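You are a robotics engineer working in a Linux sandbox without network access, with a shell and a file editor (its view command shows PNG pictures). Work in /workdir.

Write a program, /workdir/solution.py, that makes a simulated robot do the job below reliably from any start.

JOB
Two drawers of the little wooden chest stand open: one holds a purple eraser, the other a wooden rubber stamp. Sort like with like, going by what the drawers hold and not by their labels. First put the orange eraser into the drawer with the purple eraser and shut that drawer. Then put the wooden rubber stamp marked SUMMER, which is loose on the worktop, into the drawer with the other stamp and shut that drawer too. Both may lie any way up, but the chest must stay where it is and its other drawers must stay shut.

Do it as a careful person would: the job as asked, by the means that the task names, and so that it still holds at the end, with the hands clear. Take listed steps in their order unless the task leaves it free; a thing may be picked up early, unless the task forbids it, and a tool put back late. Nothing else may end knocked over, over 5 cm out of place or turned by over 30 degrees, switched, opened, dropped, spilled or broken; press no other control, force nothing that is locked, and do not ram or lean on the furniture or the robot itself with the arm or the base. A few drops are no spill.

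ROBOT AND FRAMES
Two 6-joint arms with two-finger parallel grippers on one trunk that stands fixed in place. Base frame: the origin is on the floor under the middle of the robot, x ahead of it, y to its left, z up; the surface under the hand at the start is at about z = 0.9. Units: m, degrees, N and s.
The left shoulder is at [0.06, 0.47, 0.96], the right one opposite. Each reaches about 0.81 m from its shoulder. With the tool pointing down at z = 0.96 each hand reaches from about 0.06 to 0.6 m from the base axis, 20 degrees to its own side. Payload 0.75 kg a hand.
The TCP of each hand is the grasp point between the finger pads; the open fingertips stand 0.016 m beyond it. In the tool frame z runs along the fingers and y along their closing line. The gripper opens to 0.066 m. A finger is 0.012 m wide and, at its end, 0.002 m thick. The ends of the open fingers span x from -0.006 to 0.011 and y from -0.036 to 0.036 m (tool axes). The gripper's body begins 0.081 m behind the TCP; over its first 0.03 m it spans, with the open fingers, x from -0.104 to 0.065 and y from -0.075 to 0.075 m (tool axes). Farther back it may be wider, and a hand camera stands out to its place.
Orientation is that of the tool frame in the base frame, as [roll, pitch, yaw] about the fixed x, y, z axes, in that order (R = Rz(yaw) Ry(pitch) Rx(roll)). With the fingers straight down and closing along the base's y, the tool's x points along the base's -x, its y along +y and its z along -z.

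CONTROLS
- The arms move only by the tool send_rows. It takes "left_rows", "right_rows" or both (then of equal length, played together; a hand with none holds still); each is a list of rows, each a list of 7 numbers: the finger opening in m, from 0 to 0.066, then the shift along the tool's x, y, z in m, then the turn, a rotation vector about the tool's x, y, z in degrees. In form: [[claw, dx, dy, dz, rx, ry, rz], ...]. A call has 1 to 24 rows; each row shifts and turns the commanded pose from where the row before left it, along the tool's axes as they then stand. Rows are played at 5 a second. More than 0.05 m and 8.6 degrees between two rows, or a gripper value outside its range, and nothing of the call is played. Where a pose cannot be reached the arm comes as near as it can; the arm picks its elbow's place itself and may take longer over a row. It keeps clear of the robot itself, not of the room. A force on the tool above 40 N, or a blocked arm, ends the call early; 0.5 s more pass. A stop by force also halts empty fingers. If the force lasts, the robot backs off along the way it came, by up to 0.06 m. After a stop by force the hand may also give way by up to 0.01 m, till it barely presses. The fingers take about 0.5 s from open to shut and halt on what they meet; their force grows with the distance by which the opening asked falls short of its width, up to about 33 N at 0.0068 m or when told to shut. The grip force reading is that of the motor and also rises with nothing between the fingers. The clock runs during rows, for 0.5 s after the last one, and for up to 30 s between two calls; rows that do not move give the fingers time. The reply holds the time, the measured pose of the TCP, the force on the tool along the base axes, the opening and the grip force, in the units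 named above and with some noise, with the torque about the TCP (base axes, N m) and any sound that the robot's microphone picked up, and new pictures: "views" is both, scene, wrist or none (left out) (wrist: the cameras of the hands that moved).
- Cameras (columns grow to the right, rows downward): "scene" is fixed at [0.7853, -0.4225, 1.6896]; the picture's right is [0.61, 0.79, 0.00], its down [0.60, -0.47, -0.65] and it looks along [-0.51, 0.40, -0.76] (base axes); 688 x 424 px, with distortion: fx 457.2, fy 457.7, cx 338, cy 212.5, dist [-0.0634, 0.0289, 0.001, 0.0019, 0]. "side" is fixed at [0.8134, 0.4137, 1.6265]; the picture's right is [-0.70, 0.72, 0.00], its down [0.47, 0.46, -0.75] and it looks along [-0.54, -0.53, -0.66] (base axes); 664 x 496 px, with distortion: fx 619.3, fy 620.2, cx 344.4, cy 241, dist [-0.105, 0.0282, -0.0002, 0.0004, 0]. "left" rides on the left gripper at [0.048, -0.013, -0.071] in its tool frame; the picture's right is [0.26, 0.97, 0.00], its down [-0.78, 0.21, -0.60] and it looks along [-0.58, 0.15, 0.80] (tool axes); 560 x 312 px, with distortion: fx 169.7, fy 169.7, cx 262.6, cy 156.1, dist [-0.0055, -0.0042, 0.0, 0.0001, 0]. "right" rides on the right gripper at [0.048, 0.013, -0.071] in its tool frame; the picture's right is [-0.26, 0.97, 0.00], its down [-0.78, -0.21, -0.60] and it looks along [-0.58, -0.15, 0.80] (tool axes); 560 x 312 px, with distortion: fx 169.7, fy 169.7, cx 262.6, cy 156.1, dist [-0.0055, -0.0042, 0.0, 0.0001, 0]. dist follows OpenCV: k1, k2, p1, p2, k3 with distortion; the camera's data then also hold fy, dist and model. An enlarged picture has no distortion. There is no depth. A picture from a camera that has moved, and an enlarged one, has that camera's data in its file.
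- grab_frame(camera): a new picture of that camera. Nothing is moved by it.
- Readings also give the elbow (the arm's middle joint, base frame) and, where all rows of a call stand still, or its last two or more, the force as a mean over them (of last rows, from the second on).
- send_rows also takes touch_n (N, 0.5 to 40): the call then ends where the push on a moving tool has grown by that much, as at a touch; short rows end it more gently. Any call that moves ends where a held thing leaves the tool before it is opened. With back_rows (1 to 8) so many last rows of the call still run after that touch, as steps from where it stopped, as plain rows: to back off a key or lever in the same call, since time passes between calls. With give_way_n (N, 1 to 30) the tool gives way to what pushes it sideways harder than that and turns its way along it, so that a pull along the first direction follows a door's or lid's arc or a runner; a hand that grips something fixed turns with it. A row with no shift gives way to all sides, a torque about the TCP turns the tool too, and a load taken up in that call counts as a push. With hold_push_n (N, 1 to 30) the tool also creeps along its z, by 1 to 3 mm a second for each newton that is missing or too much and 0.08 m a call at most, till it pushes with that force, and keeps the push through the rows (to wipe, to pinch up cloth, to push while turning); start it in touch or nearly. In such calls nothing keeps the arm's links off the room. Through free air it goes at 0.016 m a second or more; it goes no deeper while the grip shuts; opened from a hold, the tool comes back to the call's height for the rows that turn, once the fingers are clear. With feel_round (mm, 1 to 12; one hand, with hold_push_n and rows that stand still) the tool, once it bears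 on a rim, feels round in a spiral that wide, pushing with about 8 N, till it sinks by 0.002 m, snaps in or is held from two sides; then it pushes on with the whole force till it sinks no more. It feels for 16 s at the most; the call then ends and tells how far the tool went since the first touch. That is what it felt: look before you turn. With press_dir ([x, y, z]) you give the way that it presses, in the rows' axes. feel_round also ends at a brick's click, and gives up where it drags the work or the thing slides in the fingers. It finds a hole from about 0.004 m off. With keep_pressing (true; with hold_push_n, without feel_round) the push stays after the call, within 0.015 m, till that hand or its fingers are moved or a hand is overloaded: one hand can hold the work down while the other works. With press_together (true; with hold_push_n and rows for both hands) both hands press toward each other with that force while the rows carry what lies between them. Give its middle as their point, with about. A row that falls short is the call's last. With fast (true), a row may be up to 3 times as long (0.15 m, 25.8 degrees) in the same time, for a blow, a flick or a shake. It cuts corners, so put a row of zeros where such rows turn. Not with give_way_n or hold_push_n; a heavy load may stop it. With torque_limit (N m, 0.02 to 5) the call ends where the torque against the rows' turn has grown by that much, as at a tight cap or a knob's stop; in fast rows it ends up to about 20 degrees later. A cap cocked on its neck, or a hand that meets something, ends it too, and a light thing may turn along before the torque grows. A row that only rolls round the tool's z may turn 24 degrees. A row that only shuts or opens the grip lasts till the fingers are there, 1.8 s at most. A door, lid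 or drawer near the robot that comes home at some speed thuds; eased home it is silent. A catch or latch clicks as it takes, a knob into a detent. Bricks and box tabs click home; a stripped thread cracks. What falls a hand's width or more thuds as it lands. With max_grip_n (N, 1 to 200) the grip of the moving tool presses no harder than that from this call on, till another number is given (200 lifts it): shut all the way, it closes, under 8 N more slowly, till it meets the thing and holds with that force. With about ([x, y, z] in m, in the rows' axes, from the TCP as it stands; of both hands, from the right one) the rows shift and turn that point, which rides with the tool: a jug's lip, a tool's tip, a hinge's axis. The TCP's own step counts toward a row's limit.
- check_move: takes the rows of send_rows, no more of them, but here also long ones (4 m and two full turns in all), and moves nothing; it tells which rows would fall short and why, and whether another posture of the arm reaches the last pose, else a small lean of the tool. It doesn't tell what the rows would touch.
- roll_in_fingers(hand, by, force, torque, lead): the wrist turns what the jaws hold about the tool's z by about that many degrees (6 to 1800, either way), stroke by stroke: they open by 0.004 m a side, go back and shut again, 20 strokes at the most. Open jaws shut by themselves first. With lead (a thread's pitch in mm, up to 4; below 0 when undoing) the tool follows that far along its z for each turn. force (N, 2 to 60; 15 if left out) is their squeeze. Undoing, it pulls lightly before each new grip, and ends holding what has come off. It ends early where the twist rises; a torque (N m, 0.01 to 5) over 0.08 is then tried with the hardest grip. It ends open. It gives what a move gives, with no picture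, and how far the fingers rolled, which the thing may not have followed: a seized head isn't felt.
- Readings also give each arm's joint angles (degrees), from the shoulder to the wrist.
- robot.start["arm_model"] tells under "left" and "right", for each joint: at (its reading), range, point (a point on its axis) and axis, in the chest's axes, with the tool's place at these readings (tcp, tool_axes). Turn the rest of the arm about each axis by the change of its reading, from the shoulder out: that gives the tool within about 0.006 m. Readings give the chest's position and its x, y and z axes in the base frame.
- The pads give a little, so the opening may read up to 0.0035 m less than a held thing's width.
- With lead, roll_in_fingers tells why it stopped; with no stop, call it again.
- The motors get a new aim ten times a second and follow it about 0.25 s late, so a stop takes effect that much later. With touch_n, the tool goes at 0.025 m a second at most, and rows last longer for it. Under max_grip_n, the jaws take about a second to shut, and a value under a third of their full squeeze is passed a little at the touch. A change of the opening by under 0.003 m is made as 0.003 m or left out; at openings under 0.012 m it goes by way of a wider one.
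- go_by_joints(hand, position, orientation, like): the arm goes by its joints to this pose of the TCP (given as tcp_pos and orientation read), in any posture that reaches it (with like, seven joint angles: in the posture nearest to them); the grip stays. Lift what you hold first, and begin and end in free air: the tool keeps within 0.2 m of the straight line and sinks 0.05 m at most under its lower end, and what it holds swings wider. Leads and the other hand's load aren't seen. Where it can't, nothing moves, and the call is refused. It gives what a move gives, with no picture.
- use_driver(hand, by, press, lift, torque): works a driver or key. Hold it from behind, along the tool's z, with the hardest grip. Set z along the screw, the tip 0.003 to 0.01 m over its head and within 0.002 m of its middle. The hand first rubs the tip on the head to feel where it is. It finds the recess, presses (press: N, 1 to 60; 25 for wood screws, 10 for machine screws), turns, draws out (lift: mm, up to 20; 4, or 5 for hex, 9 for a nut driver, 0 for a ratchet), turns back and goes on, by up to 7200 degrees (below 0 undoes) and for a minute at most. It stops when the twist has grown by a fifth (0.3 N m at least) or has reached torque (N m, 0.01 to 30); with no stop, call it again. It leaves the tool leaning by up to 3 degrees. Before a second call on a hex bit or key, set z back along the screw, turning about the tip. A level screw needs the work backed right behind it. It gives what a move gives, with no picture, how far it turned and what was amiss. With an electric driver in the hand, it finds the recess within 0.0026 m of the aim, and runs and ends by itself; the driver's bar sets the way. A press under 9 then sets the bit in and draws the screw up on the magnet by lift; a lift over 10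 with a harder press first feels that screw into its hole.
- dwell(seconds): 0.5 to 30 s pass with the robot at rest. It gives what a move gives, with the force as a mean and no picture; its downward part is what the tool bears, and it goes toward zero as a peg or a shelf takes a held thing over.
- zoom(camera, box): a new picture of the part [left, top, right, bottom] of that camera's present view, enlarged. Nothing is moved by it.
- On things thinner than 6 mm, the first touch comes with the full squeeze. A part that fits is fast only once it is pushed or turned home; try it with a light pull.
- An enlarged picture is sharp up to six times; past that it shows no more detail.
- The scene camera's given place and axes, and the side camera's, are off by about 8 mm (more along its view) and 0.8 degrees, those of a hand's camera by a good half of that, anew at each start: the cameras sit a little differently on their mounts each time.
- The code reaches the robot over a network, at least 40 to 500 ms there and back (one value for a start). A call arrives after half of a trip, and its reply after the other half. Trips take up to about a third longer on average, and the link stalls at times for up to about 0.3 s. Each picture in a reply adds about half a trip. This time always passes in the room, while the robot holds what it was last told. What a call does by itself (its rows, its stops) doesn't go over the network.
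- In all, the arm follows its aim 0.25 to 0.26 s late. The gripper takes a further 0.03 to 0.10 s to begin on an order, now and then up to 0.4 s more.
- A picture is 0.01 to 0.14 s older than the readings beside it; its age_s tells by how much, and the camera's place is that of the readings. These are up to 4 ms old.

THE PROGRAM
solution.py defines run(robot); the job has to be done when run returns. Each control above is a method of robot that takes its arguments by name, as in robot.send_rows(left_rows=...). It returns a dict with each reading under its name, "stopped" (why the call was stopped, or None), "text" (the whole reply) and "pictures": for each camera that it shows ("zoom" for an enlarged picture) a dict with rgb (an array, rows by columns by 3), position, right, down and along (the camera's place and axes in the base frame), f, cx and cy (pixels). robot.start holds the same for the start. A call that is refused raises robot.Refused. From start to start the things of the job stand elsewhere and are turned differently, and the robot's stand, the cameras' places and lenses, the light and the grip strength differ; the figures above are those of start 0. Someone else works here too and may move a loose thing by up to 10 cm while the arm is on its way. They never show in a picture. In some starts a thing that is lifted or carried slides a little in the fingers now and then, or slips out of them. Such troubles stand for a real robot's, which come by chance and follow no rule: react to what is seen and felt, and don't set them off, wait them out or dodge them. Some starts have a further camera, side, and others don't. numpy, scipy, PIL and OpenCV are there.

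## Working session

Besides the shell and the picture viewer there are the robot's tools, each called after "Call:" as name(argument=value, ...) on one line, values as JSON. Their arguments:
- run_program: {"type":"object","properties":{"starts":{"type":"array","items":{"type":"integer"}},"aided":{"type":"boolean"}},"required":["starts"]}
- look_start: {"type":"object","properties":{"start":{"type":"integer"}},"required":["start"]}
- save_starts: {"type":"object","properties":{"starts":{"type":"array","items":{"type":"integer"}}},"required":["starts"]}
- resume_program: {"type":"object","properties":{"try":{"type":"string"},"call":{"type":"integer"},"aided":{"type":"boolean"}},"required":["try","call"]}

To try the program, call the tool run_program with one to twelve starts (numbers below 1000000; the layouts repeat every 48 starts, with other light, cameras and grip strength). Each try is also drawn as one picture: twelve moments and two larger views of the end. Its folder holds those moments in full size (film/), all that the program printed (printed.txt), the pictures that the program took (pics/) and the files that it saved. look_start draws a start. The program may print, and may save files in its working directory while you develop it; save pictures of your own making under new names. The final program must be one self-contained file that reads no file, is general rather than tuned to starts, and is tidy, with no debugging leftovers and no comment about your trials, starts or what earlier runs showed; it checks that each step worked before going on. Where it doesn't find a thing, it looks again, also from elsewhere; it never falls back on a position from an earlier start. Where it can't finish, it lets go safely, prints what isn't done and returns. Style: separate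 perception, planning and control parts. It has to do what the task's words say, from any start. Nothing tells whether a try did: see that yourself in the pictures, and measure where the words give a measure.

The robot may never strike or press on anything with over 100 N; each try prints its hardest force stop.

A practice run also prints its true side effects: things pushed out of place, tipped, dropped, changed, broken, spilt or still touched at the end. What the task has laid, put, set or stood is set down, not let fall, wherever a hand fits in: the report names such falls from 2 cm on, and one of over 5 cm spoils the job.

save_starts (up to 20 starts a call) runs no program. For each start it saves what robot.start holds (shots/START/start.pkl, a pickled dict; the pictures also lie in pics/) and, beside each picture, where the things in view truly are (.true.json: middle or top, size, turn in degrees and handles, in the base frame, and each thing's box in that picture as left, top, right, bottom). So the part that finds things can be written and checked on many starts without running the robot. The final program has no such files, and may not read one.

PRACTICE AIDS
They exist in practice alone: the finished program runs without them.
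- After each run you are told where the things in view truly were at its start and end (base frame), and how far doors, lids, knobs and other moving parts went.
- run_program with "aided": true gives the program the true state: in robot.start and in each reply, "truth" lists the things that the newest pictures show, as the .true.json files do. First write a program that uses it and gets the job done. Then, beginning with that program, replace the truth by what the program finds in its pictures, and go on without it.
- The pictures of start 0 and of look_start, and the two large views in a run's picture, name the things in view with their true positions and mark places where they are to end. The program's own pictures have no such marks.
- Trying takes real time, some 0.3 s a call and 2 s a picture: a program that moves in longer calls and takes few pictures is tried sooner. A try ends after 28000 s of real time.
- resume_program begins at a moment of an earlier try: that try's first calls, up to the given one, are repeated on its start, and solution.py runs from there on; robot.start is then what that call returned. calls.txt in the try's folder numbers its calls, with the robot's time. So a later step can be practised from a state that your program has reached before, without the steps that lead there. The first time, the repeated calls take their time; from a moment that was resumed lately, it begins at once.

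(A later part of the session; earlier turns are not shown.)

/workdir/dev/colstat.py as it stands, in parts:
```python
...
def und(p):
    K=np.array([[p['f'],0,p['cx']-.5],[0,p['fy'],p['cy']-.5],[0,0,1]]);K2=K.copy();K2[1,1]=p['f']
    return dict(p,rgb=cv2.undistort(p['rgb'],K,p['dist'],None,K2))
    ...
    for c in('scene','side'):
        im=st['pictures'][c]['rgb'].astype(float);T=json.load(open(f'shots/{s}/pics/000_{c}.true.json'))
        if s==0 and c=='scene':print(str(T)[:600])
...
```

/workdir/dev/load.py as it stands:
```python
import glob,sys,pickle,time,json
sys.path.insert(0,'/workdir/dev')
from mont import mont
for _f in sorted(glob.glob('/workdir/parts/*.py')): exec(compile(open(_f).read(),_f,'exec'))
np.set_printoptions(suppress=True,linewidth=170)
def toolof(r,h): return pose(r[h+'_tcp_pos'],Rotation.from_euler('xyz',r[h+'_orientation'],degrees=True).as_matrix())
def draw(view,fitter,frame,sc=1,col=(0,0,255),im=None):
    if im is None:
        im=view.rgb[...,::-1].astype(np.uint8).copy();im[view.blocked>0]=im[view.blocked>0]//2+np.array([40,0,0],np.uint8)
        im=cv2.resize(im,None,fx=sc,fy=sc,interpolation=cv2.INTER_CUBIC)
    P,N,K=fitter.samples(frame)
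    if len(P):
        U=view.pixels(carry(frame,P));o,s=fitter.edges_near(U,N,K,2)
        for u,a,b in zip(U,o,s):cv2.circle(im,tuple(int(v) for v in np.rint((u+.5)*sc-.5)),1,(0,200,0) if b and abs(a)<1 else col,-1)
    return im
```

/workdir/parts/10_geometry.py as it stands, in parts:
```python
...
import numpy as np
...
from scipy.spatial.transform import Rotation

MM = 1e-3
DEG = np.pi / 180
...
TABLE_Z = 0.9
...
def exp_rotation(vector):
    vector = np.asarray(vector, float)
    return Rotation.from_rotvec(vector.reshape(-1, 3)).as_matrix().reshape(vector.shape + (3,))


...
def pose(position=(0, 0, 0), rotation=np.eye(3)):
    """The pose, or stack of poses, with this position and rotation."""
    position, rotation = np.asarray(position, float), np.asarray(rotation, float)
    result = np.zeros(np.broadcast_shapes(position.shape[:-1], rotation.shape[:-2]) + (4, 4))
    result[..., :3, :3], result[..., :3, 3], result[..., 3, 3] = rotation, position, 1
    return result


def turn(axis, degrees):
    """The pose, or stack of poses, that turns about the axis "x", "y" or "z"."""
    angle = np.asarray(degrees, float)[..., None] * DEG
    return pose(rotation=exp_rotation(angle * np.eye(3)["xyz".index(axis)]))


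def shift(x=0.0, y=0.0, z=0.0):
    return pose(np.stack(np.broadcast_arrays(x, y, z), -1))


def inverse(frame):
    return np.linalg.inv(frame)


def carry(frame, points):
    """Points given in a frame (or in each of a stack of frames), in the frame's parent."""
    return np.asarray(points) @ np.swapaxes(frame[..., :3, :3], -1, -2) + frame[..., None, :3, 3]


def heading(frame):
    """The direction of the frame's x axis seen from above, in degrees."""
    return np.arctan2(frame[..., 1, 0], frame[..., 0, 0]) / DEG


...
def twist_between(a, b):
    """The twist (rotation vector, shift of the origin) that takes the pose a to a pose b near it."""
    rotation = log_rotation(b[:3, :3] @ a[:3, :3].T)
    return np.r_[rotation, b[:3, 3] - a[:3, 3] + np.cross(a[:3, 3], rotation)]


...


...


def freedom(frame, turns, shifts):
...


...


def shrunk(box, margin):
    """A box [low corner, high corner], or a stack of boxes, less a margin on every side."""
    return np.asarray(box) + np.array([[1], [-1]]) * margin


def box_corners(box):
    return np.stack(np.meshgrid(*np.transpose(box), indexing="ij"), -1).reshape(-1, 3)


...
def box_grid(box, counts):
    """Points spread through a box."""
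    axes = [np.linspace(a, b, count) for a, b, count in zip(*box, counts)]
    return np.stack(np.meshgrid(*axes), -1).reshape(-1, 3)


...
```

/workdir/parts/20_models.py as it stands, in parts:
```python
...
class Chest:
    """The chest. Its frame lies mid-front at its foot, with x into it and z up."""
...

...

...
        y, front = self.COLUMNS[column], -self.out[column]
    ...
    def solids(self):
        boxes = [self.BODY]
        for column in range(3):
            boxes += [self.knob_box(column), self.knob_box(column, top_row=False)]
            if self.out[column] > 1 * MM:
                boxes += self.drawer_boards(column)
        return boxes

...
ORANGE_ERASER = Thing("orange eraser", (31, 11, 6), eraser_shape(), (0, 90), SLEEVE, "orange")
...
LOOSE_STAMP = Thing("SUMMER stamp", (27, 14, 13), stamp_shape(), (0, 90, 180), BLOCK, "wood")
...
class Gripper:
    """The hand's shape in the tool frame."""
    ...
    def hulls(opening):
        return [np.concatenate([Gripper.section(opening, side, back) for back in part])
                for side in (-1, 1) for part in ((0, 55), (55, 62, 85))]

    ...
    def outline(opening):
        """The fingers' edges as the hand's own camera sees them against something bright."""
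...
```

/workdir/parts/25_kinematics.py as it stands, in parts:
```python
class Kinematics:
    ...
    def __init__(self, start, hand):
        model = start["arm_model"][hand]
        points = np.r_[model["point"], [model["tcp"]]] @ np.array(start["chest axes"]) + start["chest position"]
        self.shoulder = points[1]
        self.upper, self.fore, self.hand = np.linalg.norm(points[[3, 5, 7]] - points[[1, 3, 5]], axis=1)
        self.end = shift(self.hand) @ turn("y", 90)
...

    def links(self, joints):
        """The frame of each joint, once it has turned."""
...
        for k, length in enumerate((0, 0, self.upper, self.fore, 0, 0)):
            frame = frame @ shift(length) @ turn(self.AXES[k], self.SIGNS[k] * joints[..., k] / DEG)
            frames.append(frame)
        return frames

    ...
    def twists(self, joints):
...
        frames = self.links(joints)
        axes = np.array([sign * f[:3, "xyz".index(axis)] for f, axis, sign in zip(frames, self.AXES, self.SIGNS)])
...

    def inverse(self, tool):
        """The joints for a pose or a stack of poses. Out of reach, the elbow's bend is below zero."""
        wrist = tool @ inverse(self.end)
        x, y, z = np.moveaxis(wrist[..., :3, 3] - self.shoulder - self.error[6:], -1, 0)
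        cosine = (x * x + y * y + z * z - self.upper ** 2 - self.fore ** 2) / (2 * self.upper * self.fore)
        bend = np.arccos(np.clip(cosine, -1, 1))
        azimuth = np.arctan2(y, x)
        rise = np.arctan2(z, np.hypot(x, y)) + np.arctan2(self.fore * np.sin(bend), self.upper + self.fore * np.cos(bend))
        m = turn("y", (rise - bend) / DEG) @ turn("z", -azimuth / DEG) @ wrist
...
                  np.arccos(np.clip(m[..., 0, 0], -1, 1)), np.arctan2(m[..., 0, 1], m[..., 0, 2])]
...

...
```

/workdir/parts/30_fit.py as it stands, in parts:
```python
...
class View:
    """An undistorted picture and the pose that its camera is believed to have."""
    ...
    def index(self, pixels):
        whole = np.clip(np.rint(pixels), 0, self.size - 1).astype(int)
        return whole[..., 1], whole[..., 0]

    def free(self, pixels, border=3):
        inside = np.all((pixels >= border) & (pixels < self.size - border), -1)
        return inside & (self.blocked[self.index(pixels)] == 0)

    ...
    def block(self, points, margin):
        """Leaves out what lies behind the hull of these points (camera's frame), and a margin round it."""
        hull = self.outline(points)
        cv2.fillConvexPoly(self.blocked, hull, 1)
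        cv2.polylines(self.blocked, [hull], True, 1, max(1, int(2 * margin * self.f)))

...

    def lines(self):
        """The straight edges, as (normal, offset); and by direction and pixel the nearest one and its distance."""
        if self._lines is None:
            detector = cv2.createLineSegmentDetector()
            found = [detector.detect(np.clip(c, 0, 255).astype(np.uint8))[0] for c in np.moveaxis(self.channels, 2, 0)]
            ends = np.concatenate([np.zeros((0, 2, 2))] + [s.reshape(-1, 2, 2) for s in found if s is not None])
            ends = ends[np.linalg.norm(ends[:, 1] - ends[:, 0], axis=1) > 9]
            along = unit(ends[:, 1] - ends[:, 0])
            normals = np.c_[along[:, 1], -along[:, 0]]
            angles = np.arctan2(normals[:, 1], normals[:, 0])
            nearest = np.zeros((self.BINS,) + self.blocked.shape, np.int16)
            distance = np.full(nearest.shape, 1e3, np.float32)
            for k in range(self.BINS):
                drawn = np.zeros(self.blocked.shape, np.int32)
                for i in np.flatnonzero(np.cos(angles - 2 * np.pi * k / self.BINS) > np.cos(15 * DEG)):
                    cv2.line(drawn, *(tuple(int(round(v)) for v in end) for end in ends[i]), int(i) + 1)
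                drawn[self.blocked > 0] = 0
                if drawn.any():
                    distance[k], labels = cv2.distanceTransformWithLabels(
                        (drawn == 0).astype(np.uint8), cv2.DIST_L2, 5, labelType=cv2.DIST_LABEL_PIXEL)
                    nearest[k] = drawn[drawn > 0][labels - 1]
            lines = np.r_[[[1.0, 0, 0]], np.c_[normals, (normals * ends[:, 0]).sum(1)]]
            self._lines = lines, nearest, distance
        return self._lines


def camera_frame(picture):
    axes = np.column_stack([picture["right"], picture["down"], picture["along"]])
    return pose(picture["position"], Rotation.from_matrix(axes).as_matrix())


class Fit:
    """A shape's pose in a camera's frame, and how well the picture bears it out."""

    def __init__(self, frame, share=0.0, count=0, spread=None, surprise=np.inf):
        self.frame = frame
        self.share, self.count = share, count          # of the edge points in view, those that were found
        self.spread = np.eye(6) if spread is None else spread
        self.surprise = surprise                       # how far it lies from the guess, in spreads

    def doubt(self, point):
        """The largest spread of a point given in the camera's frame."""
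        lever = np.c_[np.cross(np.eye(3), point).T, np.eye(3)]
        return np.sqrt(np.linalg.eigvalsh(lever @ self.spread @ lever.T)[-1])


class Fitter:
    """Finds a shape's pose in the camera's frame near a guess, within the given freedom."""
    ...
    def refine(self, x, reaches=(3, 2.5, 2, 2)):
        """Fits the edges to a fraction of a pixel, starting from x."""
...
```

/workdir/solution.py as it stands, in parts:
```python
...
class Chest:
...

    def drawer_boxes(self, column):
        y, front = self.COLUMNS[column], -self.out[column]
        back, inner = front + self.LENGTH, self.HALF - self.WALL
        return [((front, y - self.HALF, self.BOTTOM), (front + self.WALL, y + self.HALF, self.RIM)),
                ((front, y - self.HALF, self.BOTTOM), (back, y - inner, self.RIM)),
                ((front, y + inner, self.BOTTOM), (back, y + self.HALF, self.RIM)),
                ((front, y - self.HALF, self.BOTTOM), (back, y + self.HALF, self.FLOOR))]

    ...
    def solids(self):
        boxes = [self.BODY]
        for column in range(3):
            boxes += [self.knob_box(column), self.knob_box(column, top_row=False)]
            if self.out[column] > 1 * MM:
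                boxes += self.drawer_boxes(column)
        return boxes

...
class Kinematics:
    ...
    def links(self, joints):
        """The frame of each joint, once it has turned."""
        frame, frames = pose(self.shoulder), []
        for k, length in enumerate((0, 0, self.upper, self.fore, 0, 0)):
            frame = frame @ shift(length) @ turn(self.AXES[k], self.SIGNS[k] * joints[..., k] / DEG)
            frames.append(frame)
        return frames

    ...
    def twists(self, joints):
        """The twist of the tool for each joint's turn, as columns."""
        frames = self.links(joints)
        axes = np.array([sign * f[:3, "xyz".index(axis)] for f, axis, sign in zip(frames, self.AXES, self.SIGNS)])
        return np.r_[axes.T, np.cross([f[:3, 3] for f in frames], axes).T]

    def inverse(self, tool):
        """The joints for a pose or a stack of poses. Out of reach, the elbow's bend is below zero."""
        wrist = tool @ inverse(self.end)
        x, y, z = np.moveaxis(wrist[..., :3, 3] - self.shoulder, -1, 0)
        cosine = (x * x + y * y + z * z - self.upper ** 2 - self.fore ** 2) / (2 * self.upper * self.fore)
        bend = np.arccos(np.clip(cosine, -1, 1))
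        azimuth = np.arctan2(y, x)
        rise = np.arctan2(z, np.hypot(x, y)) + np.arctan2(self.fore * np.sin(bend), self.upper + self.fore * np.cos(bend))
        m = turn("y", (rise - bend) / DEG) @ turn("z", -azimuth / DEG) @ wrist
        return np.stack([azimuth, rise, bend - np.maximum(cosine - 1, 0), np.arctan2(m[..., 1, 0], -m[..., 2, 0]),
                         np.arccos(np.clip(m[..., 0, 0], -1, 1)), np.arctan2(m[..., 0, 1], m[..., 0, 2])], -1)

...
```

```bash
cd /workdir; python - <<'E'
p='parts/10_geometry.py';s=open(p).read()
s=s.replace('''def shrunk(box, margin):''','''def twisted(frame, twist):
    """The pose that a small twist takes this one to."""
    position = frame[:3, 3] + twist[3:] + np.cross(twist[:3], frame[:3, 3])
    return pose(position, exp_rotation(twist[:3]) @ frame[:3, :3])


def twist_map(frame):
    """The matrix that gives twists in a frame as twists in its parent."""
    rotation = frame[:3, :3]
    return np.block([[rotation, np.zeros((3, 3))], [np.cross(frame[:3, 3], rotation.T).T, rotation]])


def freedom(frame, turns, shifts):
    """Ways in which something may be off, as twists: the spreads about a frame's axes (degrees) and along them (mm)."""
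    return twist_map(frame) * np.r_[np.multiply(turns, DEG), np.multiply(shifts, MM)]


def ramp(values, zero, one):
    return np.clip((values - zero) / (one - zero), 0, 1)


def shrunk(box, margin):''')
open(p,'w').write(s)

p='parts/30_fit.py';s=open(p).read()
i=s.index('def freedom(');j=s.index('class Fit:')
s=s[:i]+s[j:]
s=s.replace('''    def lines(self):''','''    def likeness(self, colour):
        """How much each pixel looks like "wood", "orange" or "purple", from 0 to 1."""
        red, green, blue = np.moveaxis(cv2.GaussianBlur(self.rgb, (0, 0), 0.6), 2, 0)
        warmth, hue = (red - blue) / (red + blue + 10), (green - blue) / np.maximum(red - blue, 1)
        if colour == "wood":
            return (ramp(warmth, 0.04, 0.1) * ramp(warmth, 0.55, 0.42) * ramp(red, 60, 100)
                    * ramp(hue, 0.25, 0.4) * ramp(hue, 1.3, 1.1))
        if colour == "orange":
            return ramp(warmth, 0.26, 0.4) * ramp(red, 70, 110) * ramp(hue, 0.1, 0.2) * ramp(hue, 0.68, 0.55)
        return (ramp((blue - green) / (blue + green + 10), 0.06, 0.16) * ramp(blue, 15, 30)
                * ramp((red - green) / (red + green + 10), 0, 0.08) * ramp(warmth, 0.3, 0.2))

    def lines(self):''')
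open(p,'w').write(s)

p='parts/25_kinematics.py';s=open(p).read()
s=s.replace('''        self.end = shift(self.hand) @ turn("y", 90)
''','''        self.end = shift(self.hand) @ turn("y", 90)
        self.error = np.zeros(9)                       # to be added to the joints' readings and the shoulder's place
''').replace('''        frame, frames = pose(self.shoulder), []
''','''        frame, frames, joints = pose(self.shoulder + self.error[6:]), [], joints + self.error[:6]
''').replace('''"""The twist of the tool for each joint's turn, as columns."""''','''"""The twist of the tool for each part of the error, as columns."""''').replace('''        return np.r_[axes.T, np.cross([f[:3, 3] for f in frames], axes).T]''','''        return np.c_[np.r_[axes.T, np.cross([f[:3, 3] for f in frames], axes).T], np.eye(6)[:, 3:]]''').replace("wrist[..., :3, 3] - self.shoulder, -1","wrist[..., :3, 3] - self.shoulder - self.error[6:], -1").replace('''        return np.stack([azimuth, rise, bend - np.maximum(cosine - 1, 0), np.arctan2(m[..., 1, 0], -m[..., 2, 0]),
                         np.arccos(np.clip(m[..., 0, 0], -1, 1)), np.arctan2(m[..., 0, 1], m[..., 0, 2])], -1)''','''        joints = [azimuth, rise, bend - np.maximum(cosine - 1, 0), np.arctan2(m[..., 1, 0], -m[..., 2, 0]),
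                  np.arccos(np.clip(m[..., 0, 0], -1, 1)), np.arctan2(m[..., 0, 1], m[..., 0, 2])]
        return np.stack(joints, -1) - self.error[:6]''')
open(p,'w').write(s)
E
cat > parts/35_cameras.py <<'E'
# =============================================================================
# Perception: cameras that learn where they truly are
# =============================================================================

class Camera:
    """A camera with a believed pose (frame), the covariance of its error (spread) and that error's twists."""

    def __init__(self, robot, name):
        self.robot, self.name, self.lens = robot, name, robot.start["pictures"][name]

    def zoom(self, box):
        return self.robot.zoom(camera=self.name, box=[int(round(v)) for v in box])["pictures"]["zoom"]

    def look(self, points=None):
        """A new picture: the whole view, or the part that shows these points."""
        size = np.array(self.lens["rgb"].shape[1::-1])
        centre = half = size / 2
        if points is not None:
            seen = carry(inverse(self.frame), points)
            pixels = [self.lens["cx"], self.lens["cy"]] + self.lens["f"] * seen[:, :2] / np.maximum(seen[:, 2:], 0.02)
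            low, high = np.clip([pixels.min(0), pixels.max(0)], 0, size)
            half = size / 2 * np.clip(((high - low) / size).max(), 1 / 6, 1)
            centre = np.clip((low + high) / 2, half, size - half)
        return View(self.zoom([*(centre - half), *(centre + half)]), self.frame)

    def fitter(self, view, shape, frame, loose, **options):
        """A fitter for a shape near this pose, which may be off in the loose ways (see freedom)."""
        ways = np.c_[self.twists() @ np.linalg.cholesky(self.spread), freedom(pose(frame[:3, 3]), *loose)]
        into_view = inverse(self.frame)
        return Fitter(view, shape, into_view @ frame, twist_map(into_view) @ ways, **options)

    def learn(self, view, fit, frame, loose):
        """Shares out what a fit shows between the camera's error and the shape's pose; gives that pose."""
        count = len(self.spread)
        prior, total = block_diag(self.spread, np.eye(6)), np.zeros(count + 6)
        for _ in range(4):
            slope = np.c_[-self.twists(), freedom(pose(frame[:3, 3]), *loose)]
            gain = prior @ slope.T @ np.linalg.inv(slope @ prior @ slope.T)
            change = gain @ (twist_between(frame, self.frame @ fit.frame) + slope @ total) - total
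            self.adjust(change[:count])
            frame, total = twisted(frame, slope[:, count:] @ change[count:]), total + change
        left = gain @ twist_map(self.frame)
        self.spread = (prior - gain @ slope @ prior + left @ fit.spread @ left.T)[:count, :count] + self.DRIFT
        view.frame = self.frame
        return frame


class FixedCamera(Camera):
    DRIFT = np.diag([0.05 * DEG] * 3 + [0.5 * MM] * 3) ** 2

    def __init__(self, robot, name):
        super().__init__(robot, name)
        self.frame = camera_frame(self.lens)
        self.spread = np.diag([0.8 * DEG] * 3 + [8 * MM, 8 * MM, 14 * MM]) ** 2

    def twists(self):
        return twist_map(self.frame)

    def adjust(self, change):
        self.frame = twisted(self.frame, self.twists() @ change)


class HandCamera(Camera):
    """Its error is that of the arm's readings, which changes with the posture."""

    DRIFT = np.diag([0.15 * DEG] * 6 + [0.4 * MM] * 3) ** 2
    FLEX = np.diag([0.6, 1, 1.2, 1.2, 1.5, 1.5, 0, 0, 0]) ** 2 * DEG ** 2      # for each radian of travel

    def __init__(self, robot, arm):
        super().__init__(robot, arm.hand)
        self.arm, self.last_joints = arm, arm.joints
        self.mount = inverse(arm.tool) @ camera_frame(self.lens)
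        self.spread = np.diag([1.2 * DEG] + [2.2 * DEG] * 5 + [6 * MM, 6 * MM, 2 * MM]) ** 2

    @property
    def frame(self):
        return self.arm.tool @ self.mount

    def twists(self):
        return self.arm.kinematics.twists(self.arm.joints)

    def adjust(self, change):
        self.arm.kinematics.error += change

    def look(self, points=None):
        self.spread = self.spread + self.FLEX * min(np.linalg.norm(self.arm.joints - self.last_joints), 1.5) ** 2
        self.last_joints = self.arm.joints
        view = super().look(points)
        for hull in Gripper.hulls(self.arm.width):
            view.block(carry(inverse(self.mount), hull), 0.012)
        return view

    def find_mount(self):
        """Finds its place on the hand from the outline of the open fingers; tells whether that worked."""
        width, height = self.lens["rgb"].shape[1::-1]
        left, top = self.lens["cx"] - width / 4, self.lens["cy"] - height * 0.28
        picture = self.zoom([left, top, left + width / 2, top + height / 2])
        light = picture["rgb"].mean(2, keepdims=True)
        stencil = np.clip(100 + 10 * (light - 0.42 * np.percentile(light, 70)), 30, 200).repeat(3, 2)
        shape, ways = Gripper.outline(self.arm.width), freedom(np.eye(4), [0.7] * 3, [7] * 3)
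        rough = Fitter(View(dict(picture, rgb=stencil)), shape, inverse(self.mount), ways).best(400)
        fit = Fitter(View(picture), shape, rough.frame, ways).refine(np.zeros(6))
        if fit.share > 0.7:
            self.mount = inverse(fit.frame)
        return fit.share > 0.7


E
cat > parts/40_search.py <<'E'
# =============================================================================
# Perception: finding the chest and the things
# =============================================================================

def level_poses(xs, ys, z, headings):
    """All the upright poses at this height with these places and headings."""
    x, y, angle = (a.ravel() for a in np.meshgrid(xs, ys, headings, indexing="ij"))
    return shift(x, y, z) @ turn("z", angle)


def sample(view, picture, pixels, otherwise):
    return np.where(view.free(pixels, 1), picture[view.index(pixels)], otherwise)


def outline_scores(view, likeness, frames, inside, corners, margin):
    """For each pose, how much better a colour fills a shape's outline than a ring round it."""
    seen = inverse(view.frame) @ frames
    compass = turn("z", np.arange(12) * 30)[:, :2, 0]
    hull = view.pixels(carry(seen, corners))
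    ring = np.take_along_axis(hull, (hull @ compass.T).argmax(1)[..., None], 1)
    ring = ring + compass * (1.5 + margin * view.f / np.maximum(seen[:, 2, 3], 0.02))[:, None, None]
    ring = np.concatenate([ring, (ring + np.roll(ring, 1, 1)) / 2], 1)
    fill = sample(view, likeness, view.pixels(carry(seen, inside)), 0.3).mean(1)
    return fill - sample(view, likeness, ring, 0.3).mean(1)


def best_apart(frames, scores, distance, count):
    """The indices of the best poses that lie apart from each other."""
    chosen, left = [], np.ones(len(frames), bool)
    while left.any() and len(chosen) < count:
        chosen.append(np.where(left, scores, -np.inf).argmax())
        left &= np.linalg.norm(frames[:, :3, 3] - frames[chosen[-1], :3, 3], axis=1) > distance
    return chosen


def coloured_places(view, likeness, area, step, z, lift):
    """The places of a grid over an area where the point this high above z shows the colour."""
    places = level_poses(*(np.arange(low, high + step / 2, step) for low, high in area), z, [0])
    seen = carry(inverse(view.frame), places[:, :3, 3] + lift)
    return places[(seen[:, 2] > 0.03) & (sample(view, likeness, view.pixels(seen), 0) > 0.4)]


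def chest_candidates(view):
    """Chests with two top drawers open that would explain the wood in the picture, the likeliest first."""
    likeness = view.likeness("wood")
    places = coloured_places(view, likeness, ((0.3, 0.8), (-0.8, 0.8)), 0.012, TABLE_Z, [0.03, 0, Chest.BODY[1, 2]])
    frames = (places[:, None] @ turn("z", np.arange(-24, 25, 8))).reshape(-1, 4, 4)
    if not len(frames):
        return []
    scores, outs = [], Chest.TRAVEL * (1 - np.eye(3))
    for out in outs:
        parts = [Chest.BODY] + [Chest(np.eye(4), out).drawer_box(k) for k in np.flatnonzero(out)]
        inside = [box_grid(shrunk(box, 6 * MM), counts) for box, counts in zip(parts, [(3, 6, 2), (3, 3, 1), (3, 3, 1)])]
        inside[1][:, 2] = inside[2][:, 2] = Chest.RIM
        corners = np.concatenate([box_corners(box) for box in parts])
        scores.append(outline_scores(view, likeness, frames, np.concatenate(inside), corners, 0.012))
    best = np.max(scores, 0)
    return [Chest(frames[k], outs[np.argmax(scores, 0)[k]]) for k in best_apart(frames, best, 0.05, 3) if best[k] > 0.35]


def thing_candidates(view, thing, chest, area, z):
    """Poses of a thing lying at the height z that would explain its colour in the picture, the likeliest first."""
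    likeness = view.likeness(thing.colour)
    if thing.colour == "wood":
        for box in chest.solids():
            hull = view.outline(carry(inverse(view.frame) @ chest.frame, box_corners(shrunk(box, -2 * MM))))
            cv2.fillConvexPoly(likeness, hull, 0.3)
    middle = thing.coloured.mean(0)
    places = coloured_places(view, cv2.blur(likeness, (3, 3)), area, 5 * MM, z + thing.half[2], 0)
    frames = (places[:, None] @ turn("z", np.arange(0, 180, 12))).reshape(-1, 4, 4)
    if not len(frames):
        return []
    inside, corners = box_grid(thing.coloured - middle, (5, 3, 2)), box_corners(thing.coloured - middle)
    scores = np.concatenate([outline_scores(view, likeness, part, inside, corners, 6 * MM)
                             for part in np.array_split(frames, len(frames) // 20000 + 1)])
    return [(scores[k], frames[k]) for k in best_apart(frames, scores, 0.04, 4) if scores[k] > 0.3]


E
python - <<'E'
p='/workdir/parts/20_models.py';s=open(p).read()
s=s.replace('''    def drawer_boxes(self, column):''','''    def drawer_box(self, column):
        """The part of a top drawer that stands out."""
        y = self.COLUMNS[column]
        return np.array([(-self.out[column], y - self.HALF, self.BOTTOM), (0, y + self.HALF, self.RIM)])

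    def drawer_boards(self, column):''').replace("self.drawer_boxes(column)","self.drawer_boards(column)")
open(p,'w').write(s)
p='/workdir/parts/10_geometry.py';s=open(p).read()
s=s.replace("from scipy.spatial","from scipy.linalg import block_diag\nfrom scipy.spatial")
open(p,'w').write(s)
E
cat > dev/t2.py <<'E'
__name__='x'
exec(open('/workdir/dev/colstat.py').read())
def truth(s):
    T={}
    for c in('scene','side','left','right'):
        for t in json.load(open(f'shots/{s}/pics/000_{c}.true.json'))['things']:
            if 'centre' in t and not(t['name']=='eraser' and t['centre'][2]>.93):T[t['name']]=t
    return T
for s in range(48):
    st=pickle.load(open(f'shots/{s}/start.pkl','rb'));T=truth(s);g=T['gems drawer']['centre'];C=np.array([g[0]+.027,g[1]]);line=f'{s:2d}'
    for c in('scene','side'):
        v=View(und(st['pictures'][c]));t=time.time();cs=chest_candidates(v)
        e=[np.linalg.norm(k.frame[:2,3]-C) for k in cs];ok=[i for i,x in enumerate(e) if x<.045]
        line+=f' | {c} chest '+(f'#{ok[0]} {e[ok[0]]*1000:3.0f} {heading(cs[ok[0]].frame):3.0f} {"" if cs[ok[0]].out[2]==0 else "CFG"}' if ok else 'MISS     ')
        ch=cs[ok[0]] if ok else Chest(shift(*C,.9),[.075,.075,0])
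        for th,n in((ORANGE_ERASER,'eraser'),(LOOSE_STAMP,'summer stamp')):
            cs=thing_candidates(v,th,ch,((.15,.75),(-.85,.85)),.9);e=[np.linalg.norm(k[:2,3]-T[n]['centre'][:2]) for _,k in cs];ok=[i for i,x in enumerate(e) if x<.045]
            line+=f' {n[0]} '+(f'#{ok[0]} {cs[ok[0]][0]:.2f} {(heading(cs[ok[0]][1])-T[n]["yaw"]+90)%180-90:3.0f}' if ok else 'MISS       ')+f'/{max([k[0] for i,k in enumerate(cs) if i not in ok]+[0]):.2f}'
    print(line,f'{time.time()-t:.1f}')
E
python dev/t2.py
```

```text
 0 | scene chest #0   5   0  e MISS       /0.41 s #0 0.88 -14/0.80 | side chest #0  12   0  e #0 0.80  21/0.39 s #2 0.44  -2/0.54 0.5
 1 | scene chest #0   9   0  e #0 0.73   8/0.00 s #0 0.76  -4/0.70 | side chest #0   9   0  e #0 0.79  -4/0.55 s #0 0.63  32/0.60 0.3
 2 | scene chest #0  19   0  e MISS       /0.41 s #0 0.83  14/0.74 | side chest #0  17   8  e #0 0.74   4/0.34 s #0 0.59   2/0.59 0.5
 3 | scene chest #0  13   8  e MISS       /0.00 s #0 0.83   2/0.71 | side chest #0  13   0  e #0 0.78   3/0.00 s #0 0.93   2/0.76 0.3
 4 | scene chest #0   5   0  e MISS       /0.00 s #1 0.62   7/0.73 | side chest #0   7   0  e #0 0.81   5/0.37 s #0 0.94  -5/0.80 0.5
 5 | scene chest #0  36   0  e #0 0.88  -2/0.48 s #0 0.85   1/0.71 | side chest #0   9   0  e #0 0.58  10/0.00 s MISS       /0.71 0.6
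 6 | scene chest #0   8   0  e #0 0.65   5/0.53 s #1 0.66  86/0.71 | side chest #0   8   0  e #0 0.71  -7/0.42 s #0 0.96   2/0.62 0.3
 7 | scene chest #0  30 -16 CFG e #0 0.78   6/0.31 s #0 0.73   4/0.68 | side chest #0  18   8  e #0 0.74   6/0.00 s MISS       /0.65 0.3
 8 | scene chest #0  31   0  e #0 0.81   6/0.42 s #0 0.95   3/0.65 | side chest #0   5   0  e #0 0.81  -6/0.47 s #0 0.92   3/0.64 0.4
 9 | scene chest #0   8   0  e #1 0.36   0/0.38 s #0 0.82  24/0.70 | side chest #0  19   0 CFG e #0 0.84 -12/0.73 s #1 0.72 -12/0.73 0.8
10 | scene chest #0   9   0  e #0 0.64   9/0.50 s #0 0.93   1/0.46 | side chest #0  19   0  e #0 0.70 -15/0.44 s MISS       /0.60 0.5
11 | scene chest #0  36   8 CFG e #0 0.74  16/0.50 s #2 0.57  -7/0.75 | side chest #0   5   0  e #0 0.79   4/0.36 s #0 0.82  -7/0.57 0.4
12 | scene chest #0   9  16  e MISS       /0.00 s #0 0.88   4/0.62 | side chest #0  19  16  e #0 0.80   2/0.39 s #0 0.87   4/0.68 0.2
13 | scene chest #0  19   0  e #0 0.54  12/0.32 s #0 0.89  -7/0.62 | side chest #0   9   0  e #0 0.74 -12/0.38 s #0 0.84  -7/0.49 0.3
14 | scene chest #0  20   0  e MISS       /0.45 s #0 0.74  -2/0.69 | side chest #0  12   0  e #0 0.78   0/0.36 s #0 0.79  -2/0.66 0.2
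15 | scene chest #0   9   0  e #0 0.78 -21/0.63 s #0 0.92  10/0.78 | side chest #0  19   0  e #0 0.76   3/0.00 s MISS       /0.61 1.5
16 | scene chest #0  19   0  e #0 0.78   3/0.48 s #0 0.86  10/0.68 | side chest #0  17   0  e #0 0.84   3/0.57 s MISS       /0.63 0.6
17 | scene chest #0   8   0  e #0 0.80  -7/0.47 s #0 0.81   7/0.75 | side chest #0   9   0  e MISS       /0.00 s #0 0.91  -5/0.65 0.5
18 | scene chest #0   9   0  e #0 0.63   0/0.00 s #0 0.85  16/0.66 | side chest #0  26   0  e #0 0.77  12/0.52 s #0 0.73  28/0.62 0.6
19 | scene chest #0   8   0 CFG e #0 0.80  11/0.55 s #0 0.81 -32/0.61 | side chest #0   9   0  e #0 0.76  -1/0.41 s MISS       /0.60 0.5
20 | scene chest #0  17   0  e #0 0.78   3/0.00 s #0 0.62 -10/0.57 | side chest #0  15   0  e #0 0.78   3/0.50 s #0 0.90   2/0.71 0.7
21 | scene chest #0   5   0  e #0 0.81  -3/0.60 s #0 0.94  -3/0.51 | side chest #0   7   0  e #0 0.74  -3/0.40 s #0 0.75  -3/0.43 0.4
22 | scene chest MISS      e MISS       /0.37 s #0 0.84   1/0.49 | side chest #0  18   0  e #0 0.70 -82/0.38 s #0 0.81   1/0.44 0.3
23 | scene chest #0   9   0  e MISS       /0.72 s #0 0.95   3/0.61 | side chest #0  25   0  e #0 0.70  -3/0.68 s #0 0.73 -81/0.61 0.8
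24 | scene chest #0   5   0  e #0 0.80  -4/0.33 s #0 0.92  -4/0.65 | side chest #0  11   0  e MISS       /0.35 s MISS       /0.72 0.3
25 | scene chest #0  39   0  e #0 0.76  -3/0.33 s MISS       /0.86 | side chest #0  15   0  e #0 0.73  21/0.00 s #0 0.61   5/0.52 0.2
26 | scene chest #0  20   0  e #0 0.78   2/0.40 s #0 0.86   9/0.73 | side chest #0   9   0  e #0 0.78   2/0.49 s #0 0.80 -27/0.67 0.3
27 | scene chest #0   5   0  e MISS       /0.34 s #0 0.88   0/0.60 | side chest #0  12   0  e #0 0.73   8/0.43 s #0 0.89   0/0.66 0.5
28 | scene chest #0   8   0  e #0 0.74   8/0.50 s #0 0.83   2/0.68 | side chest #0   9   0  e #0 0.66   8/0.00 s #0 0.82  14/0.72 0.2
29 | scene chest #0  12   0  e #0 0.78   1/0.00 s #0 0.81  -1/0.57 | side chest #0   7   0  e #0 0.67  13/0.00 s #0 0.83 -13/0.45 0.2
30 | scene chest #0   7   0  e MISS       /0.00 s #0 0.80   2/0.78 | side chest #0  16   0  e #0 0.72  -8/0.46 s #0 0.77   2/0.56 0.3
31 | scene chest #0   9   0  e #0 0.77  -6/0.30 s #0 0.86  -7/0.71 | side chest #0  20 -16 CFG e #0 0.77  -6/0.54 s #1 0.85  -7/0.85 0.7
32 | scene chest #0   5   8  e #0 0.40   2/0.38 s #3 0.49   3/0.64 | side chest #0  12   0  e #0 0.72  26/0.38 s #0 0.75   3/0.56 0.7
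33 | scene chest #0  19   0  e #0 0.80  14/0.37 s #0 0.78   3/0.74 | side chest #0   9   8  e #0 0.74   2/0.37 s #0 0.83   3/0.59 0.5
34 | scene chest #0   9   0  e #0 0.76 -12/0.63 s #0 0.90   0/0.86 | side chest #0  21   0  e MISS       /0.33 s #0 0.85  12/0.64 0.3
35 | scene chest #1  33  16  e MISS       /0.00 s MISS       /0.59 | side chest #0  43   8  e #0 0.75   7/0.46 s MISS       /0.72 0.7
36 | scene chest #0  34   0  e #0 0.78  -1/0.45 s #0 0.86  -6/0.65 | side chest #0  19   0  e #0 0.67 -37/0.59 s #0 0.90   6/0.73 0.8
37 | scene chest #0  36   0  e MISS       /0.35 s #0 0.77   2/0.68 | side chest #0   9   0  e #0 0.80   0/0.45 s #0 0.81   2/0.77 0.5
38 | scene chest #0  19   0  e #0 0.67   2/0.00 s #0 0.85  -3/0.67 | side chest #0   8 -16  e #0 0.77   2/0.00 s #0 0.88  -3/0.79 0.3
39 | scene chest #0  18   0  e #0 0.82   6/0.39 s #0 0.69 -20/0.58 | side chest #0  26   0  e #0 0.73  -6/0.41 s #0 0.87  88/0.67 0.3
40 | scene chest #0  19  -8  e #0 0.63  40/0.55 s #0 0.83  27/0.65 | side chest #0  32  16  e #0 0.84   4/0.56 s #0 0.83  -9/0.74 0.5
41 | scene chest #0  24   0  e #0 0.86  -4/0.00 s #0 0.76   0/0.50 | side chest #0  15   8  e #0 0.82  -4/0.56 s MISS       /0.64 0.8
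42 | scene chest #1  15   0  e #0 0.73   7/0.33 s #0 0.84   1/0.49 | side chest #0  11   0  e #0 0.80   7/0.47 s #0 0.73   1/0.51 0.6
43 | scene chest #2  17 -24  e #0 0.79   0/0.46 s MISS       /0.77 | side chest #0  17   0 CFG e #0 0.75  24/0.55 s MISS       /0.71 0.6
44 | scene chest #0  18   0  e #0 0.72  27/0.00 s #0 0.56  20/0.55 | side chest #0   9   0  e #0 0.72 -21/0.60 s #0 0.83   8/0.78 0.6
45 | scene chest #0   8   0  e #0 0.46 -80/0.31 s #2 0.44  18/0.71 | side chest #0  20 -16  e #2 0.62  -8/0.63 s #1 0.75  30/0.78 0.5
46 | scene chest #0   8   0 CFG e MISS       /0.00 s #0 0.70 -19/0.68 | side chest #0  19   0  e #0 0.81  -3/0.52 s #0 0.86   5/0.78 0.4
47 | scene chest #0   8   0  e #0 0.88  -3/0.42 s #0 0.85  -5/0.72 | side chest #0   9   0  e #0 0.51  -3/0.39 s #0 0.83   7/0.63 0.6
```

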